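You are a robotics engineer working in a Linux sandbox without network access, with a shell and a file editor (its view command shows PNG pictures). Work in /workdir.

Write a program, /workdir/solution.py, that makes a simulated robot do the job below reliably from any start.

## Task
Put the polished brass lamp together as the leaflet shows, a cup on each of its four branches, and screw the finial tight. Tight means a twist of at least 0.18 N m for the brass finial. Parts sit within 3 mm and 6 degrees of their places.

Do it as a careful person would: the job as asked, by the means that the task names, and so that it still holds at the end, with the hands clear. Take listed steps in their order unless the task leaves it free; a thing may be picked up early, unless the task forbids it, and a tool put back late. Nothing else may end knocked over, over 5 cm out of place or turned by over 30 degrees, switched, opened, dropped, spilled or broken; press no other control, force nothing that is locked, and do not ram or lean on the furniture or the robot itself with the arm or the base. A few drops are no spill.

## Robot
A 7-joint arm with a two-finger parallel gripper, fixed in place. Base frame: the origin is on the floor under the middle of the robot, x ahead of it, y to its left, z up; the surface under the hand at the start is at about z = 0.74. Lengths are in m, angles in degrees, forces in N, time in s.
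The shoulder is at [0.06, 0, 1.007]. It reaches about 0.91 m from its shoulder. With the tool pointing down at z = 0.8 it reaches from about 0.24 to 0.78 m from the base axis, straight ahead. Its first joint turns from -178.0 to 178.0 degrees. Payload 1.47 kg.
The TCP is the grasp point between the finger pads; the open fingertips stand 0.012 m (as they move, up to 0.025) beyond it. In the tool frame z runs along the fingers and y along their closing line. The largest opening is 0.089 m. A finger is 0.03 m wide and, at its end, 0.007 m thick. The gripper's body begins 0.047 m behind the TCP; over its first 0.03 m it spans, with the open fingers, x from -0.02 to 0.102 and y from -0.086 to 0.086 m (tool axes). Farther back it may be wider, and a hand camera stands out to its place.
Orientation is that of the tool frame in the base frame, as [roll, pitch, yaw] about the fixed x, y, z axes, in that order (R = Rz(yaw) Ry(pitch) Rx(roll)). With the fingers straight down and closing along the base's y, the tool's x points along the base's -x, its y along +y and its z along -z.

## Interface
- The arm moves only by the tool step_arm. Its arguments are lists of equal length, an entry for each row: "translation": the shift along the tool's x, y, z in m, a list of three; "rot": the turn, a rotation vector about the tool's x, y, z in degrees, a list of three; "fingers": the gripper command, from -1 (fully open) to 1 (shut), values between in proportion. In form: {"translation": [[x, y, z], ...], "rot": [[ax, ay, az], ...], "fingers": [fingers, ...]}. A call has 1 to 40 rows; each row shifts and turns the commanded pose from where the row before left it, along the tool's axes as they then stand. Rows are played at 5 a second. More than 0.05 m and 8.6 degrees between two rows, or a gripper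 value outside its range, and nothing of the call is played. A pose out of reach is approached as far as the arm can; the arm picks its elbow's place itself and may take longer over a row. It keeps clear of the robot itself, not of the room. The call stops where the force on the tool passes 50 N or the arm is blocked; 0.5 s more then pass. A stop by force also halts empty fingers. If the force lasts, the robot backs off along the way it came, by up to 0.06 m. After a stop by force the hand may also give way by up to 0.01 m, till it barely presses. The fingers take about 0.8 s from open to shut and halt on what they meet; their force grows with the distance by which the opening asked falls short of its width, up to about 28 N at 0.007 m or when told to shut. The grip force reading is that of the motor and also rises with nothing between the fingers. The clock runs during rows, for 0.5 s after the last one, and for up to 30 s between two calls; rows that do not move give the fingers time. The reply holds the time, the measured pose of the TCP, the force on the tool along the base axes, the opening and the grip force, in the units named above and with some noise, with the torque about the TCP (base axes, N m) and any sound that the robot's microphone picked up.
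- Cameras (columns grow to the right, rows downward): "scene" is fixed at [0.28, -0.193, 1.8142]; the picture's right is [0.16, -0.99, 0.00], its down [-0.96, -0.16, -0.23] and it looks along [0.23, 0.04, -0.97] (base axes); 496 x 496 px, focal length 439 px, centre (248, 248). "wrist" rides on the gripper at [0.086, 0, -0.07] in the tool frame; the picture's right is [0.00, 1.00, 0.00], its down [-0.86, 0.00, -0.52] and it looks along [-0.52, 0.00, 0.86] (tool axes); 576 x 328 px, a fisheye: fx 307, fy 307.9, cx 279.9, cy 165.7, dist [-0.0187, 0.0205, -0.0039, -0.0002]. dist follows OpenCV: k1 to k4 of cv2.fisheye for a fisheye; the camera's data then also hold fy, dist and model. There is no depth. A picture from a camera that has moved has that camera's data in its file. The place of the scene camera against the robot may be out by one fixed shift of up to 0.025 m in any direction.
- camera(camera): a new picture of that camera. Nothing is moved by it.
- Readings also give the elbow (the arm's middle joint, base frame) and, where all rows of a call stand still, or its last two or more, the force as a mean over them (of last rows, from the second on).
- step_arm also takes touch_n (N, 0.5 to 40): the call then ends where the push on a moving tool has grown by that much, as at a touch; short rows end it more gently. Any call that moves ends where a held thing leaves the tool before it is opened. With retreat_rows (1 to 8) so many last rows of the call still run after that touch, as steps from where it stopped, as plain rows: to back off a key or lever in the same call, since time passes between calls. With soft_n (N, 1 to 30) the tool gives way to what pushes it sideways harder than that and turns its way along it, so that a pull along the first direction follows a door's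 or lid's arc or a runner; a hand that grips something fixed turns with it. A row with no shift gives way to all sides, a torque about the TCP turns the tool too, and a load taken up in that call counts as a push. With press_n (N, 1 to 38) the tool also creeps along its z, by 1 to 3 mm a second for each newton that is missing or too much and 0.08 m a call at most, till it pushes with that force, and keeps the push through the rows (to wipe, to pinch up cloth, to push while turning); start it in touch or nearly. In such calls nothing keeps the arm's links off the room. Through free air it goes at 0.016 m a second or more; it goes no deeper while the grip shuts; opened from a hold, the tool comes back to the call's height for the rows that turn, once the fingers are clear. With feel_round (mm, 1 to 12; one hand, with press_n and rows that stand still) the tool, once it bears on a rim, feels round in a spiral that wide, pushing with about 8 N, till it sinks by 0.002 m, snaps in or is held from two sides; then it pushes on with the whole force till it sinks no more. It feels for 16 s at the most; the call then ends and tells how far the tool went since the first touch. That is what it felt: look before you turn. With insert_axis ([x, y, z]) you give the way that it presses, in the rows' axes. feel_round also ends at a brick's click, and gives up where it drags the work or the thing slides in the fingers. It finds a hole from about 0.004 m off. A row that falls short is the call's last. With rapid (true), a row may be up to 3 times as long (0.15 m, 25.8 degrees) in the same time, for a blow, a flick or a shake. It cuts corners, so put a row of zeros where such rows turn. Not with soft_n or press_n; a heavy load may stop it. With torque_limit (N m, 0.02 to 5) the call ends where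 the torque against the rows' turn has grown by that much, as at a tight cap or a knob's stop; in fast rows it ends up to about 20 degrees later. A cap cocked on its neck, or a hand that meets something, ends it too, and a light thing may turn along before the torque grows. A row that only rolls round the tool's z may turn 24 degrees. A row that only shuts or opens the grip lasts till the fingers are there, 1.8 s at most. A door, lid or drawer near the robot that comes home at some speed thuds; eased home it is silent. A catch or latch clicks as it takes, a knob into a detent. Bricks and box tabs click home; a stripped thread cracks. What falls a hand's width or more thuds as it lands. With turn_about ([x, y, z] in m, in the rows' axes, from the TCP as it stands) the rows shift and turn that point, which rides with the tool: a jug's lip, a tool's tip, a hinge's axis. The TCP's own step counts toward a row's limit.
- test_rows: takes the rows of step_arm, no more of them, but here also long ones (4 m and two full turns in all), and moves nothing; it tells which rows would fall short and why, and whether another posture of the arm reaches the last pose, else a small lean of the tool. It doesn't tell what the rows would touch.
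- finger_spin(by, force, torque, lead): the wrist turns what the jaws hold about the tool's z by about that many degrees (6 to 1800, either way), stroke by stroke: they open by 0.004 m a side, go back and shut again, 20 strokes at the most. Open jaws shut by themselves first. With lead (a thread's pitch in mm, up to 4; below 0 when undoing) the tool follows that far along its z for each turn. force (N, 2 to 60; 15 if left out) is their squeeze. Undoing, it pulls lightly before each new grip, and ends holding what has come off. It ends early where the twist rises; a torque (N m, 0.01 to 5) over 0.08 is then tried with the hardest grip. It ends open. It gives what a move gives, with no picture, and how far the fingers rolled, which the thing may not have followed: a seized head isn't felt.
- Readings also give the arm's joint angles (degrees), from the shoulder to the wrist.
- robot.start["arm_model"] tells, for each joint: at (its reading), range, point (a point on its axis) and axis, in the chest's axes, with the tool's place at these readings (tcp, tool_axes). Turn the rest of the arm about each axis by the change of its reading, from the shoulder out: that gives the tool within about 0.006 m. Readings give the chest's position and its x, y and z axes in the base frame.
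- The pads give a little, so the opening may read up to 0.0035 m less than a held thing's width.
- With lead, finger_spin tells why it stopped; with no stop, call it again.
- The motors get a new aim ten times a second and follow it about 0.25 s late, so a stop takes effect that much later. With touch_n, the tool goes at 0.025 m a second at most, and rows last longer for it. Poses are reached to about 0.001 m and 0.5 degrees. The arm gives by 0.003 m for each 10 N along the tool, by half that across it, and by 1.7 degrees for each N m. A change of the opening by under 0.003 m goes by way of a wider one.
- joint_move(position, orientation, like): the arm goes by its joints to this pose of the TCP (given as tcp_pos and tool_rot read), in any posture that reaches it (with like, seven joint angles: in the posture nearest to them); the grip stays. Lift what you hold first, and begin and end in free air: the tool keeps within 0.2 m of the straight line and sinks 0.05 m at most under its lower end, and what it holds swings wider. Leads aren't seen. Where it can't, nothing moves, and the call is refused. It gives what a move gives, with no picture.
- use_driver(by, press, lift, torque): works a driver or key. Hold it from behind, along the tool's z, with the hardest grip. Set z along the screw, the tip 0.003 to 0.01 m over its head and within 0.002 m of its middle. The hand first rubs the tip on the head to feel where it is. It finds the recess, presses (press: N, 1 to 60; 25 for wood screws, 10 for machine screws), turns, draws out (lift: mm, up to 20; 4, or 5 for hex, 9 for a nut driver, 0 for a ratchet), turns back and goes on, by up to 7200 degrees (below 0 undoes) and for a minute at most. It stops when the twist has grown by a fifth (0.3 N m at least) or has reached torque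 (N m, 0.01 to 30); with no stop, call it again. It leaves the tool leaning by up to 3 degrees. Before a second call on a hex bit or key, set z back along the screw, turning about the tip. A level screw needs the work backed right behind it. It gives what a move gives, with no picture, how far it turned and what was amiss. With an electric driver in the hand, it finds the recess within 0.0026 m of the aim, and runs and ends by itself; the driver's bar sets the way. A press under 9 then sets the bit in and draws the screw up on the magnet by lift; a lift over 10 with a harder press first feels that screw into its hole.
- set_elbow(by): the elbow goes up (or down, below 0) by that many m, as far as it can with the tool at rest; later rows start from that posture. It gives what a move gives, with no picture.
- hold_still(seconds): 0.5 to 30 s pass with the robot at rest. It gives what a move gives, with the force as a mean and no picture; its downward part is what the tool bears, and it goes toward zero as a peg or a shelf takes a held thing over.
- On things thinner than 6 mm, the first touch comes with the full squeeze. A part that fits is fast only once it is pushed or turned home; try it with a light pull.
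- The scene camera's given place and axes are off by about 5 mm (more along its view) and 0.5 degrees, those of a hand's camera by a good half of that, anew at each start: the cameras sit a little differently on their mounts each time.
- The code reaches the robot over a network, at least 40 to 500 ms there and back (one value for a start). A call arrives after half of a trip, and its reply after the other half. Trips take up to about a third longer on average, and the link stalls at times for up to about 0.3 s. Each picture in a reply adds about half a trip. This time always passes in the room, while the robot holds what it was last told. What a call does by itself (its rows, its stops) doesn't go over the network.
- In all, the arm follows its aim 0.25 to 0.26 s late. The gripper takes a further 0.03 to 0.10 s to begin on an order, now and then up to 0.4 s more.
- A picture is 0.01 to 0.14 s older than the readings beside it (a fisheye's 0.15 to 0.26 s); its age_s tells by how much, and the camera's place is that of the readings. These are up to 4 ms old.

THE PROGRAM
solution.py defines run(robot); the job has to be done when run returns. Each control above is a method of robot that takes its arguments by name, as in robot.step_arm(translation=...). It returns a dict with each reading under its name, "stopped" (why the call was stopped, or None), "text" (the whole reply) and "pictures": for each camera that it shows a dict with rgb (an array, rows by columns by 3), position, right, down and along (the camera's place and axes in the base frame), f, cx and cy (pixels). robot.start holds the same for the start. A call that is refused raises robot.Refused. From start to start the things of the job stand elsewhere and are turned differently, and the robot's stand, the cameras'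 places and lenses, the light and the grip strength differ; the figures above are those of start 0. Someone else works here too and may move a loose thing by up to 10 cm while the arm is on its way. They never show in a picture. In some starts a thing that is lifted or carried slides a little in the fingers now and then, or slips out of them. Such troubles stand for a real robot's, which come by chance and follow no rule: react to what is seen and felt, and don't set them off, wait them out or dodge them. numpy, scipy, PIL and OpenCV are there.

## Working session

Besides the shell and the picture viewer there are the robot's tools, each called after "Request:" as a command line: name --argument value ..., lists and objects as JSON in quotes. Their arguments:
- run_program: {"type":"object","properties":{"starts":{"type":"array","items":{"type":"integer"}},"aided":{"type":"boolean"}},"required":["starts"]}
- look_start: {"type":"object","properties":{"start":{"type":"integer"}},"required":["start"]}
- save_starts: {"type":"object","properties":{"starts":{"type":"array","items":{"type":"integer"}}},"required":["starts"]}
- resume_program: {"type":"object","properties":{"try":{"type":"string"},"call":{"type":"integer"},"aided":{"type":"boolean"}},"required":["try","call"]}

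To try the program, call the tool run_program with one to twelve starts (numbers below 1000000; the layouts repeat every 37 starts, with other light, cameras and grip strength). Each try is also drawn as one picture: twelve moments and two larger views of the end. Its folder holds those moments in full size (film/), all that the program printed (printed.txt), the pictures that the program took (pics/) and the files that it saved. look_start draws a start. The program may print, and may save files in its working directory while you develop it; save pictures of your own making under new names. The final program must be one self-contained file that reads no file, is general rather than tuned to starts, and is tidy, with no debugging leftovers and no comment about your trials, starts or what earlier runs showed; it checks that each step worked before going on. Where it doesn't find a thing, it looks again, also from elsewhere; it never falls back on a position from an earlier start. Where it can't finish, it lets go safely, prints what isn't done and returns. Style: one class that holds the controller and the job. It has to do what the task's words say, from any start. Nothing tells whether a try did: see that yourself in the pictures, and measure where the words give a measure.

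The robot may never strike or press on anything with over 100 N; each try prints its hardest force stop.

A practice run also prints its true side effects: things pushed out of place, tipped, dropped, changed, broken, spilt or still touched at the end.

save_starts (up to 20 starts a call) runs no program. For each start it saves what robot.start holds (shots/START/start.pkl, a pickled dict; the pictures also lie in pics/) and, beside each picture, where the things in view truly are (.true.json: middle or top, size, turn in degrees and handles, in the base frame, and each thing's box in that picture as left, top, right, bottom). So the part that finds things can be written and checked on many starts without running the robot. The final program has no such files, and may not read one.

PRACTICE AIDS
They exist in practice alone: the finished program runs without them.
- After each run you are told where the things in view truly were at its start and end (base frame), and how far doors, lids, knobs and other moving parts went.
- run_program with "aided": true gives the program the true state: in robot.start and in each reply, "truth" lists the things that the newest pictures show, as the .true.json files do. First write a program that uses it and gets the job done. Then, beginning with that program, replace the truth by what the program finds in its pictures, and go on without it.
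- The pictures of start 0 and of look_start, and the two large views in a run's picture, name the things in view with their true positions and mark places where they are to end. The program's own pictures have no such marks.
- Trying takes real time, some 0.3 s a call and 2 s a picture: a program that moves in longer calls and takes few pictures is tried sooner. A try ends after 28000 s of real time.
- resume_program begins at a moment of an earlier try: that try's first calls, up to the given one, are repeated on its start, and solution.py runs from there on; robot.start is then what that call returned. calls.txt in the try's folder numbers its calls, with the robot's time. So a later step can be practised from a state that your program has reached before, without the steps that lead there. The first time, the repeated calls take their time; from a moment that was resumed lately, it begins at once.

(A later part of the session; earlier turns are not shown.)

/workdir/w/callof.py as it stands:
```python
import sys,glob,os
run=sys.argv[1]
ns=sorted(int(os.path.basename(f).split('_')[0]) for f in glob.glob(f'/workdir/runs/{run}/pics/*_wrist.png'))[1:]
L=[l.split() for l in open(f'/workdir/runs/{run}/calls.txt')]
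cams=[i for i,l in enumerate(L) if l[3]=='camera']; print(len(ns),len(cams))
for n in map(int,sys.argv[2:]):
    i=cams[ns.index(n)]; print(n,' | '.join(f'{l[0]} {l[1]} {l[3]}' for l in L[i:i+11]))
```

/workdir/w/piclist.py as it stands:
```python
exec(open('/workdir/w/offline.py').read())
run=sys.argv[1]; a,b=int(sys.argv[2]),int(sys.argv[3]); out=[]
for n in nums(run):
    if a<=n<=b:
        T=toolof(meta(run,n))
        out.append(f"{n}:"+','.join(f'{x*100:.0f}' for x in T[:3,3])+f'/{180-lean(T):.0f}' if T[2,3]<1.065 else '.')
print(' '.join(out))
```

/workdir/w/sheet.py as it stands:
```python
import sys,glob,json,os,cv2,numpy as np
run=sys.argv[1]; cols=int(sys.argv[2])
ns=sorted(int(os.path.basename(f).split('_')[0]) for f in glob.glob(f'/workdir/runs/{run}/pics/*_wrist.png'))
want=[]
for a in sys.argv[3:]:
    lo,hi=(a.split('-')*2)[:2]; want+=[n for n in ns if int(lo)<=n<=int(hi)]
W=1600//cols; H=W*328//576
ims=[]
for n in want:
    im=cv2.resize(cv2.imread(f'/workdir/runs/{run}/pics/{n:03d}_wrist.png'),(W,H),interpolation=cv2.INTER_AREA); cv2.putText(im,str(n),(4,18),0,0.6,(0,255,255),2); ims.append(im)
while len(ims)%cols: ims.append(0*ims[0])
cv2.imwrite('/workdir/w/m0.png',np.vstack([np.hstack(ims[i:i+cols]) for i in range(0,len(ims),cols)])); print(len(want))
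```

```bash
cd /workdir; python - <<'E'
import cv2,numpy as np
d='/workdir/runs/030_start146/pics/'
a=np.hstack([cv2.imread(d+f'{n:03d}_scene.png') for n in (78,81,87)])
b=np.hstack([cv2.resize(cv2.imread(f),(496,282)) for f in ('/workdir/runs/029_start146/pics/064_wrist.png','/workdir/runs/029_start146/pics/073_wrist.png',d+'079_wrist.png')])
cv2.imwrite('/workdir/w/m1.png',np.vstack([a,b]))
E
grep -n "CARRYING_LEVEL\|LOW_THINGS" solution.py | head
```

```text
202:LOW_THINGS, CARRYING_LEVEL = TABLE + 0.068, TABLE + 0.083
857:    return straight(tool, back, 0.02) + rise(back, hold.corners, LOW_THINGS)
888:    load, tall = laden(hold), world.points[world.points[:, 2] > LOW_THINGS]
889:    tree, levels = cKDTree(tall), np.linspace(world.level, CARRYING_LEVEL, 14)
1035:    middle, tall = own.mean(0), cKDTree(world.points[world.points[:, 2] > LOW_THINGS, :2])
1474:        self.move(straight(self.tool, free, 0.01) + rise(free, laden(hold), CARRYING_LEVEL))
```

View /workdir/w/m1.png

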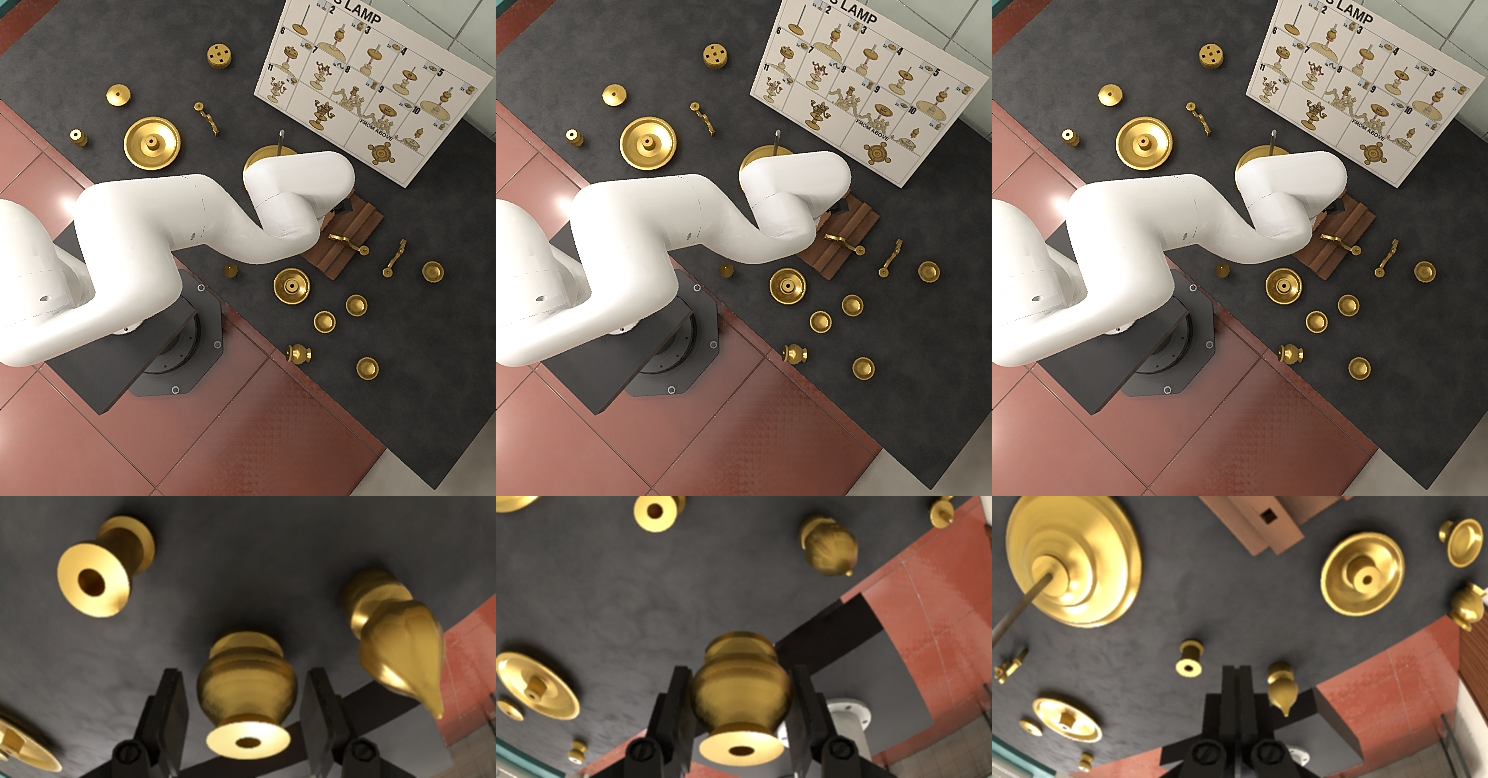

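```bash
cd /workdir; python w/piclist.py 029_start146 110 330; python w/callof.py 029_start146 127 130; python w/sheet.py 029_start146 4 114-175; for s in 139 141 145; do echo $s; python w/piclist.py 029_start$s 0 2000 | sed 's/\(\. \)\{12,\}/ [SURVEY] /g' | cut -c1-3500; done
```

```text
. 114:26,-37,84/20 117:24,-36,77/21 124:24,-36,85/20 127:51,-5,103/81 130:51,-5,101/81 151:53,-9,83/42 155:41,35,83/0 157:42,35,77/0 165:42,35,85/0 167:51,-6,103/1 171:51,-6,101/0 190:55,-5,86/42 193:38,20,83/0 196:38,20,78/0 203:38,21,86/0 205:51,-5,104/0 209:51,-5,103/1 227:55,-6,90/42 230:27,34,83/0 233:28,34,79/0 240:27,34,86/0 243:51,-5,105/1 247:51,-5,103/0 263:53,-8,93/42 266:65,24,83/0 268:65,24,77/0 276:65,24,85/0 278:51,-5,103/0 281:51,-5,101/0 295:54,-6,95/42 . . . . 309:56,-38,83/0 311:56,-38,80/0 318:56,-38,87/0 321:54,-3,102/4 324:55,-3,98/4
258 258
127 103 206.9 camera | 104 208.2 step_arm | 105 209.7 step_arm | 106 210.2 camera | 107 211.4 step_arm | 108 212.3 step_arm | 109 213.2 step_arm | 110 214.8 step_arm | 111 216.7 step_arm | 112 218.6 step_arm | 113 225.9 step_arm
130 106 210.2 camera | 107 211.4 step_arm | 108 212.3 step_arm | 109 213.2 step_arm | 110 214.8 step_arm | 111 216.7 step_arm | 112 218.6 step_arm | 113 225.9 step_arm | 114 227.9 step_arm | 115 229.8 step_arm | 116 231.7 step_arm
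11
139
0:36,-35,99/0  [SURVEY] 64:59,11,83/0 66:59,12,78/0 75:59,12,86/0 78:57,-3,103/0 81:57,-3,102/0 101:57,-6,83/42 106:32,35,83/0 108:32,34,77/0 116:32,34,85/0 119:57,-3,103/1 122:57,-3,101/1 141:58,1,87/42 148:38,19,83/0 151:39,19,78/0 158:38,19,86/0 161:58,-3,104/1 164:57,-3,103/1 184:58,-7,90/42 187:52,41,84/0 190:52,41,79/0 197:52,41,87/0 200:57,-3,105/0 203:58,-3,103/1 219:58,0,93/42 222:45,33,83/0  [SURVEY] 268:49,31,83/0 270:50,31,77/0 278:49,31,85/0 280:58,-3,103/1 283:58,-3,101/1 304:56,-6,94/42 . . . . 317:67,-39,83/10 319:67,-40,79/10 327:67,-40,87/10 329:61,0,101/6 332:61,-0,98/6 . . . . 354:63,-27,84/1 356:63,-27,80/6 364:63,-27,88/5 366:54,-6,102/1 369:54,-6,97/1 . . . . 391:38,-22,84/10 393:39,-22,79/10 400:39,-22,87/10 402:60,-6,102/6 405:60,-6,98/6 . . . . 427:33,-31,83/0 430:33,-31,80/0 437:33,-31,87/0 439:55,0,102/4 442:55,-0,98/4 . . . . 464:43,7,84/10 466:44,6,79/10 473:44,6,87/10 476:57,-2,105/9 479:57,-3,103/9 490:57,-2,100/9 493:35,-14,83/0 495:35,-14,78/0 502:35,-14,86/0 505:58,-3,104/1 508:57,-3,102/1 518:57,-3,102/0 521:31,-36,83/0 523:31,-36,79/0 530:31,-36,87/0 533:57,-3,105/0 536:57,-3,103/0 . . . . 557:57,-3,104/0 . . . . 580:58,-39,83/0 582:58,-39,78/0 589:58,-39,86/0  [SURVEY] 642:63,-30,84/42 644:65,-29,79/42 651:65,-29,87/42 654:40,29,80/58 667:44,27,83/10 669:44,28,77/10 676:43,27,85/10 679:50,5,101/57 682:50,5,97/58 691:48,7,97/58 694:41,-54,83/0 696:41,-54,78/0 703:41,-54,86/0 705:50,-10,101/3 708:50,-10,97/3 717:50,-10,100/3 720:49,-45,83/0 723:49,-45,78/0 730:49,-45,86/0 732:64,-11,101/4 735:64,-10,97/3 744:64,-10,100/3 747:48,-38,83/0 749:48,-38,78/0 756:48,-38,86/0 758:65,4,101/4 761:65,4,97/5 771:65,4,100/5 . . . .
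141
0:38,-31,99/0  [SURVEY] 63:59,-24,83/0 65:59,-23,77/0 74:59,-23,85/0 77:53,-9,104/1 80:53,-8,102/0 100:54,-12,83/43 104:42,23,83/0 107:42,23,77/0 114:42,23,85/0 117:53,-8,103/0 120:53,-8,101/1 138:54,-12,87/42 142:32,-1,83/10 144:31,-1,78/10 151:31,-2,86/10 154:53,-8,104/10 157:53,-8,103/10 176:55,-5,90/42 180:47,12,83/0 182:47,12,79/0 189:47,12,87/0 192:53,-9,105/1 195:53,-8,103/0 211:54,-12,93/42 215:52,24,83/0 217:52,23,77/0  [SURVEY] 262:55,16,83/0 264:55,16,77/0 269:55,16,85/0 271:53,-8,103/1 275:53,-8,101/0 288:53,-12,95/42 . . . . 301:53,-30,83/3 304:53,-30,77/4 311:53,-30,85/3 313:47,-4,100/91 316:47,-4,96/90 . . . . 339:58,-50,84/10 341:60,-51,80/10 348:58,-49,88/10 350:55,-11,102/14 354:55,-11,98/14 . . . . 377:47,-52,83/0 379:46,-53,80/0 386:46,-53,87/0 388:56,-6,102/4 392:56,-6,98/4 . . . . 414:51,-44,84/1 416:51,-44,81/2 423:51,-45,88/0 425:49,-11,102/4 428:50,-11,98/4 . . . . 450:49,-11,100/1 452:49,-11,96/2 459:49,-11,98/3 461:50,-11,102/3 464:49,-11,98/4 . . . . 486:29,20,83/0 488:30,20,79/0 495:29,19,87/0 498:53,-8,105/1 501:53,-8,103/1 512:53,-8,101/1 515:35,-24,84/0 517:34,-24,78/0 524:35,-24,86/0 526:53,-9,104/1 530:53,-9,102/1 538:53,-9,102/0 541:46,-26,83/0 543:46,-26,79/0 550:46,-26,86/0 552:53,-8,105/0 555:53,-8,103/1 . . . . 577:53,-9,104/0 . . . . 600:51,-62,84/28 602:52,-64,78/28 609:52,-64,86/28 612:46,-1,101/30 615:46,-1,97/30 624:44,1,99/30 627:28,-65,83/0 629:28,-64,78/0 637:28,-64,86/0  [SURVEY] 688:30,-57,83/0 690:30,-57,79/0 697:29,-57,87/0 700:44,20,81/1 713:48,18,84/42 715:45,19,78/42 722:45,19,87/42 724:42,21,80/57 736:46,19,83/10 738:46,19,78/10 745:46,19,85/10 748:45,-15,100/58 751:45,-15,97/58 760:41,-16,97/58 764:28,-53,83/0 766:28,-53,78/0 773:28,-53,86/0 776:61,-2,101/4 779:60,-2,98/4 788:61,-1,100/5 791:31,-41,83/0 793:31,-41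,78/0 801:31,-41,86/0 803:59,-16,101/3 806:59,-16,97/4 815:59,-16,100/4 . . . .
145
0:41,22,105/0  [SURVEY] 64:28,56,83/0 66:28,56,78/0 75:28,56,85/0 78:47,29,104/1 81:47,29,102/0 99:46,32,83/42  [SURVEY] 158:54,66,83/42 160:55,68,77/42 168:56,68,85/42 170:47,30,103/42 174:47,30,102/41 192:51,26,87/42 196:41,54,83/0 198:41,54,78/0 206:41,54,86/0 208:48,29,104/1 211:48,29,103/0 228:50,26,90/42 231:42,73,84/42  [SURVEY] 276:38,76,84/42 278:38,78,78/42 285:38,78,86/42 287:47,30,104/42 291:47,30,103/42 306:50,27,93/42 310:56,56,83/20 312:57,57,77/20 319:57,57,85/20 323:47,29,103/19 326:47,29,102/18 340:44,32,95/42 . . . . 354:56,4,84/7 356:55,4,81/7 364:55,4,87/7 366:49,33,102/1 369:49,33,98/2 . . . . 391:33,36,83/0 393:33,36,79/0 401:33,36,87/0 403:46,25,102/4 406:47,25,98/4 . . . . 428:44,4,84/0 430:44,4,80/2  [SURVEY] 480:46,25,99/0 483:46,25,96/1 489:46,25,98/1 492:43,30,102/3 495:43,30,98/2 . . . . 517:47,3,84/12 519:48,3,77/14 526:48,3,85/14 528:54,27,101/87 532:54,26,97/87 . . . . 555:35,11,83/0 557:36,11,80/0 564:35,11,87/1 567:47,25,102/4 570:46,25,98/4 . . . . 590:59,36,83/0 592:59,36,79/0 599:58,36,87/0  [SURVEY] 651:44,51,84/50 653:47,51,77/50 660:47,51,86/50 662:47,27,104/41 665:47,27,103/42 676:46,25,99/42 679:34,25,84/10 681:34,26,78/10 689:34,26,86/10 691:47,29,104/10 694:47,29,102/10 704:46,29,103/10 707:30,17,83/0 709:30,17,79/0 715:30,17,86/0 717:48,29,105/0 720:48,29,103/0 . . . . 741:47,29,104/0 . . . . 763:67,-8,83/0 765:67,-9,78/0 772:67,-8,86/0 774:45,19,101/2 777:45,19,97/3 785:45,19,100/3 788:43,-16,83/0 791:42,-16,78/0 798:42,-16,86/0 801:38,32,101/3 804:38,32,97/2 812:38,32,100/2 815:30,-14,83/0 817:31,-14,78/0 824:30,-14,86/0 827:50,39,101/4 830:50,39,97/4 840:50,39,100/5 843:28,0,83/10 845:27,-0,78/10  [SURVEY] 893:29,1,84/20 895:28,0,78/20 902:27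,0,86/20 904:57,27,101/17 907:57,27,97/17 916:56,28,99/17 . . . .
```

View /workdir/w/m0.png

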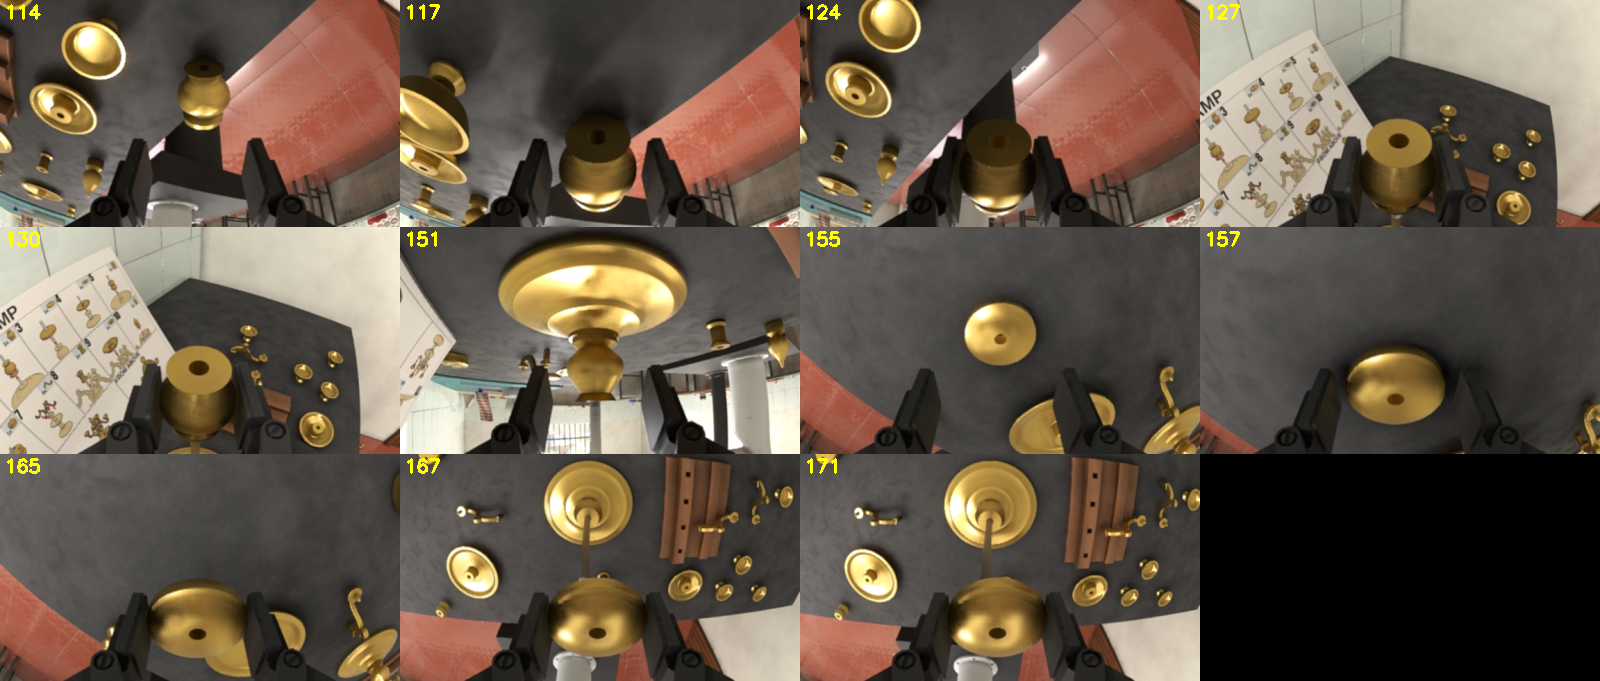

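```bash
cd /workdir; python - <<'E'
import cv2,numpy as np
L=[(139,582),(139,589),(139,222),(141,629),(141,637),(141,217),(145,592),(145,599),(145,430)]
ims=[]
for s,n in L:
    im=cv2.imread(f'/workdir/runs/029_start{s}/pics/{n:03d}_wrist.png'); cv2.putText(im,f'{s}:{n}',(4,18),0,0.6,(0,255,255),2); ims.append(im)
cv2.imwrite('/workdir/w/m1.png',np.vstack([np.hstack(ims[i:i+3]) for i in (0,3,6)]))
E
```

```text
(no output)
```

View /workdir/w/m1.png

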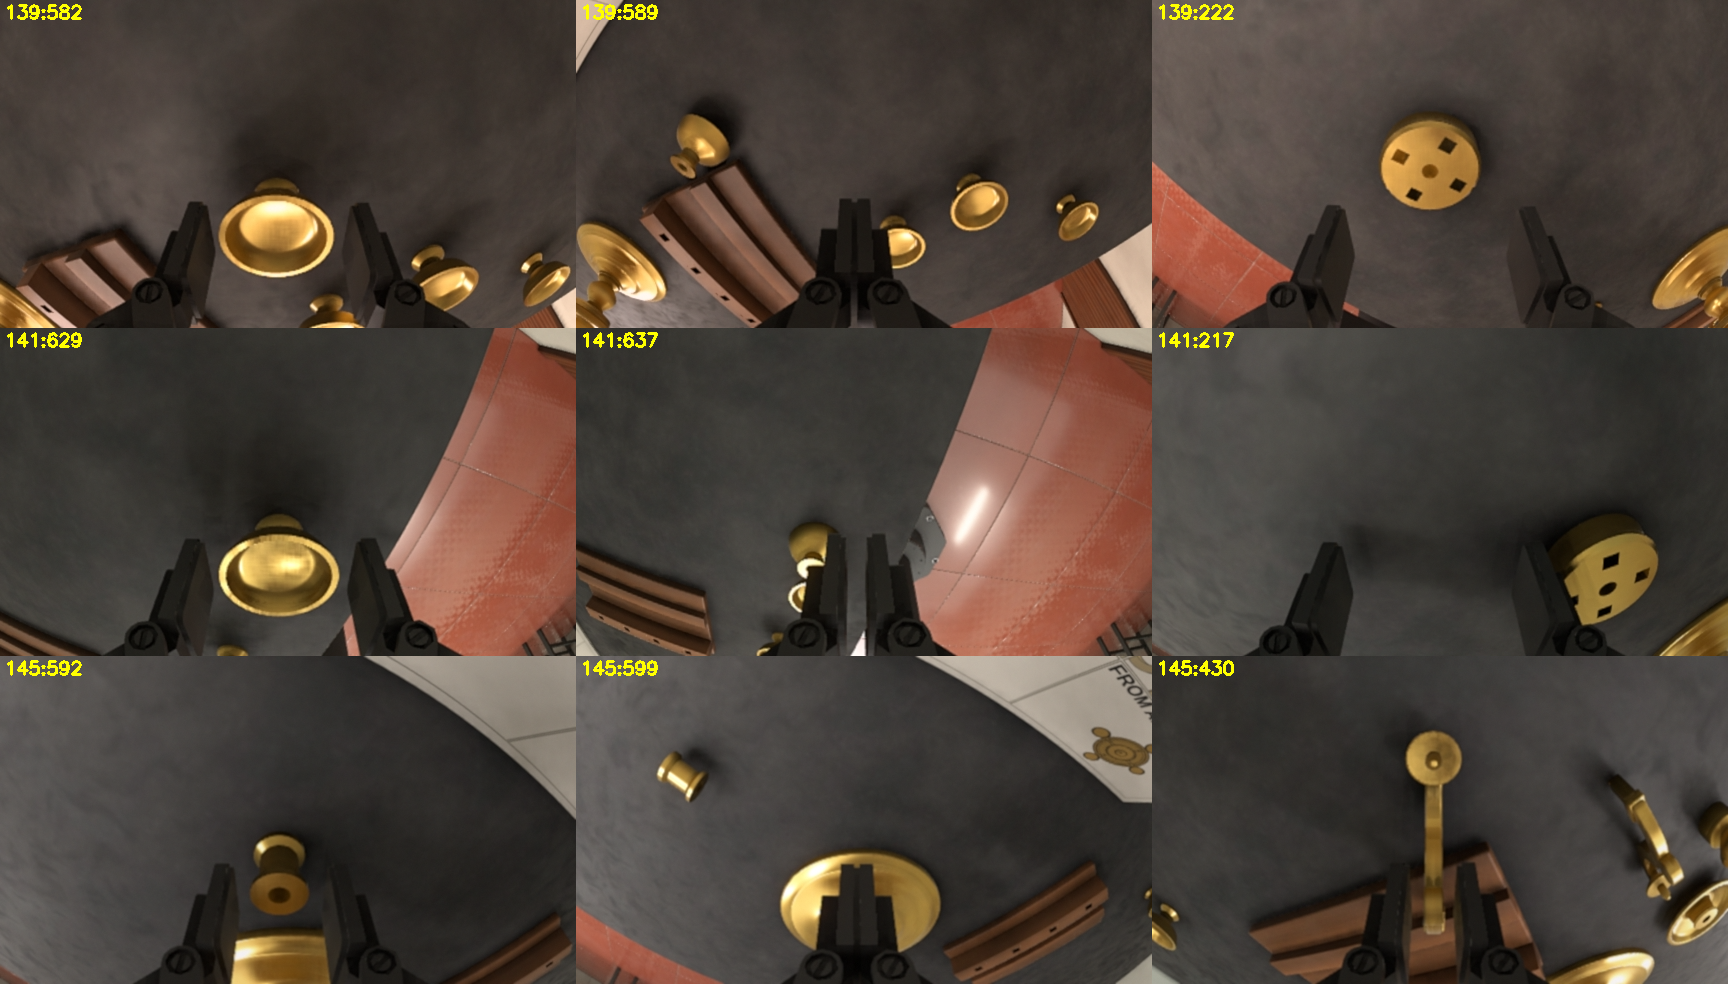

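Request:
resume_program --try "027_start131" --call 1

```text
start 131: the program ran to its end; ended at 1245 s after 641 calls; force stops 0; side effects: none; picture: runs/031_start131/film.png
truly, at the start (base frame, m): lamp foot middle [0.537, -0.079, 0.862], turned 176.0 degrees; vase stem middle [0.432, 0.063, 0.763], turned -12.0 degrees; brass collar middle [0.347, 0.426, 0.748], turned -170.0 degrees; large oil dish middle [0.452, 0.217, 0.753], turned -123.0 degrees; beaded stem middle [0.6, 0.375, 0.759], turned -161.0 degrees; branch ring middle [0.64, 0.16, 0.75], turned -28.0 degrees; slim stem middle [0.316, 0.323, 0.755], turned -56.0 degrees; small oil dish middle [0.39, -0.108, 0.75], turned 81.0 degrees; lamp branch middle [0.284, -0.125, 0.763], turned 88.0 degrees; oil cup middle [0.732, -0.367, 0.754], turned 119.0 degrees; lamp branch middle [0.301, -0.233, 0.763], turned -71.0 degrees; oil cup middle [0.444, -0.52, 0.754], turned 154.0 degrees; lamp branch middle [0.308, -0.018, 0.763], turned 88.0 degrees; oil cup middle [0.381, -0.283, 0.754], turned 67.0 degrees; lamp branch middle [0.644, -0.309, 0.751], turned -107.0 degrees; oil cup middle [0.431, -0.405, 0.754], turned -165.0 degrees
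truly, at the end (base frame, m): lamp foot middle [0.537, -0.079, 0.862], turned 176.0 degrees; large oil dish middle [0.537, -0.08, 0.849], turned -98.0 degrees; branch ring middle [0.537, -0.08, 0.91], turned 28.0 degrees; small oil dish middle [0.538, -0.08, 0.96], turned 142.0 degrees; lamp branch middle [0.591, -0.052, 0.926], turned 28.0 degrees; oil cup middle [0.451, -0.126, 0.936], turned 132.0 degrees; lamp branch middle [0.508, -0.026, 0.926], turned 118.0 degrees; oil cup middle [0.582, -0.167, 0.936], turned -162.0 degrees; lamp branch middle [0.483, -0.109, 0.926], turned -152.0 degrees; oil cup middle [0.624, -0.034, 0.936], turned 109.0 degrees; lamp branch middle [0.566, -0.134, 0.926], turned -62.0 degrees; oil cup middle [0.491, 0.007, 0.936], turned -137.0 degrees; brass finial middle [0.537, -0.079, 1.0], turned 106.0 degrees; branch stand middle [0.539, -0.257, 0.756], turned -88.0 degrees; leaflet middle [0.838, 0.028, 0.873], turned -89.0 degrees
Trouble: the vase stem is not where it was seen
The lamp is assembled.
```

```bash
cd /workdir; cmp solution.py runs/029_start147/solution.py && echo same; grep -nE "open\(|pickle|imwrite|truth|np\.(load|save)|debug|TODO" solution.py; grep -niE "#.*(start [0-9]|trial|earlier|run [0-9])" solution.py; grep -n "^class \|^import \|^from \|print(" solution.py; head -14 solution.py; python - <<'E'
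import cv2,numpy as np
ims=[]
for s in range(136,148):
    im=cv2.imread(f'/workdir/runs/029_start{s}/film.png')[600:,640:]; im=cv2.resize(im,(448,280),interpolation=cv2.INTER_AREA); cv2.putText(im,str(s),(4,275),0,0.7,(255,255,255),2); ims.append(im)
cv2.imwrite('/workdir/w/m1.png',np.vstack([np.hstack(ims[i:i+4]) for i in (0,4,8)]))
E
```

```text
same
6:import itertools
7:import time
8:from collections import Counter
9:from types import SimpleNamespace as Record
11:import cv2
12:import numpy as np
13:from scipy import ndimage
14:from scipy.optimize import linear_sum_assignment
15:from scipy.spatial import ConvexHull, cKDTree
16:from scipy.spatial.transform import Rotation
1159:class LampJob:
1762:                print('Trouble:', trouble)
1768:        print('Not done: ' + ', '.join(left) if left else 'The lamp is assembled.')
"""Assemble the brass lamp: find the parts with the hand camera, stack them on the rod,
plug in the branches, screw the finial tight and set a cup on each branch.

Poses are 4 x 4 matrices in the base frame, lengths are in m (shape tables: mm), angles in degrees.
"""
import itertools
import time
from collections import Counter
from types import SimpleNamespace as Record

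import cv2
import numpy as np
from scipy import ndimage
from scipy.optimize import linear_sum_assignment
```

View /workdir/w/m1.png

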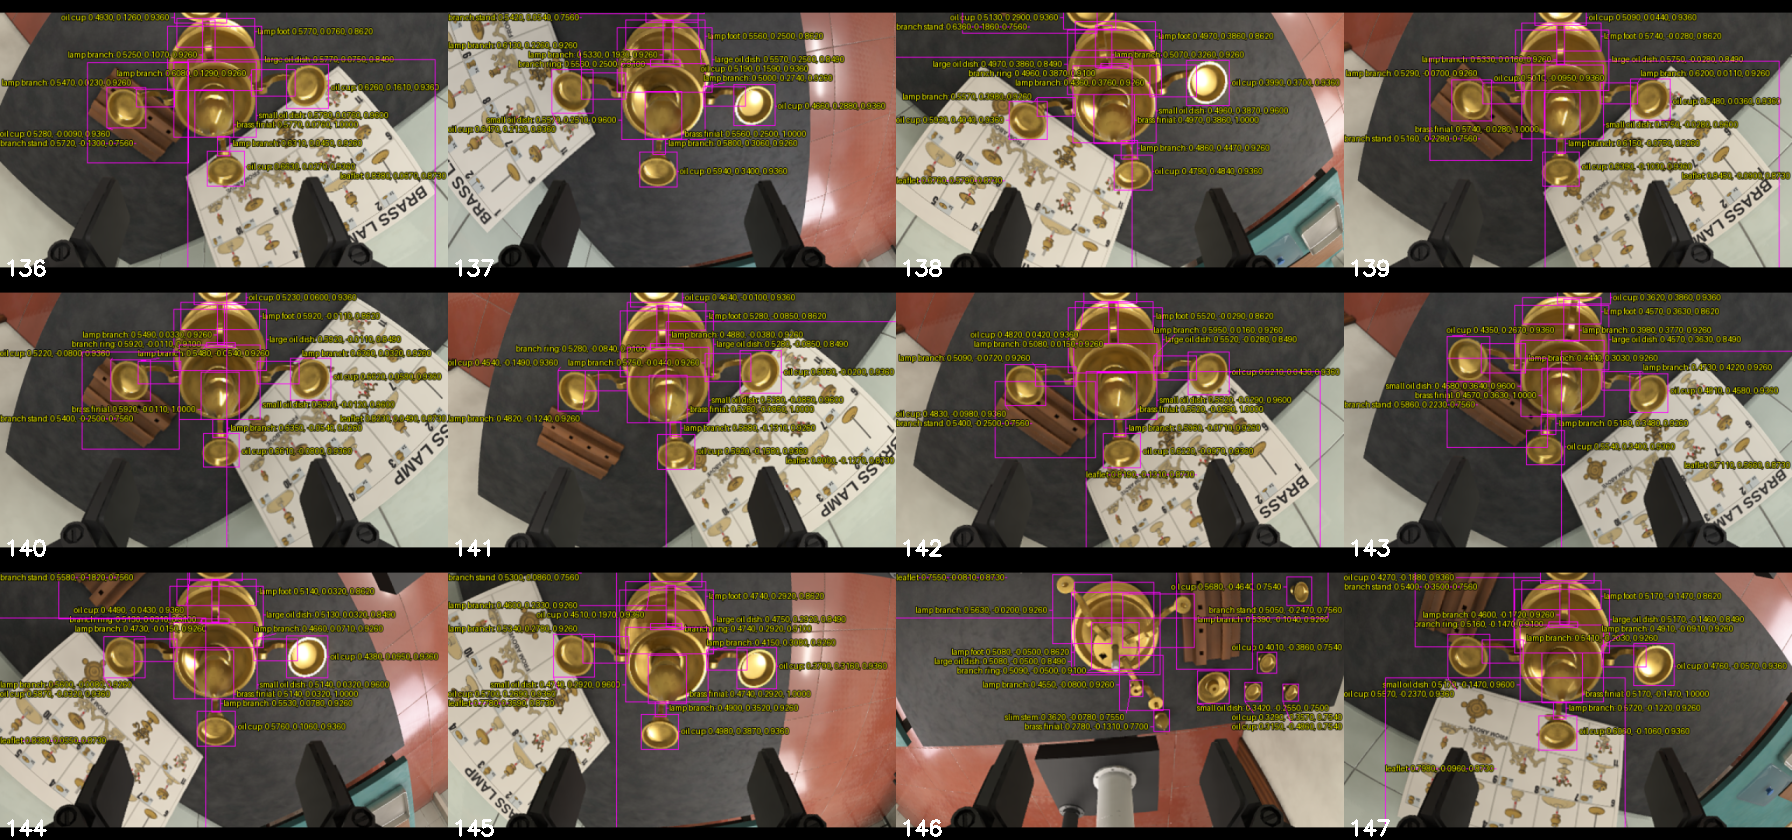

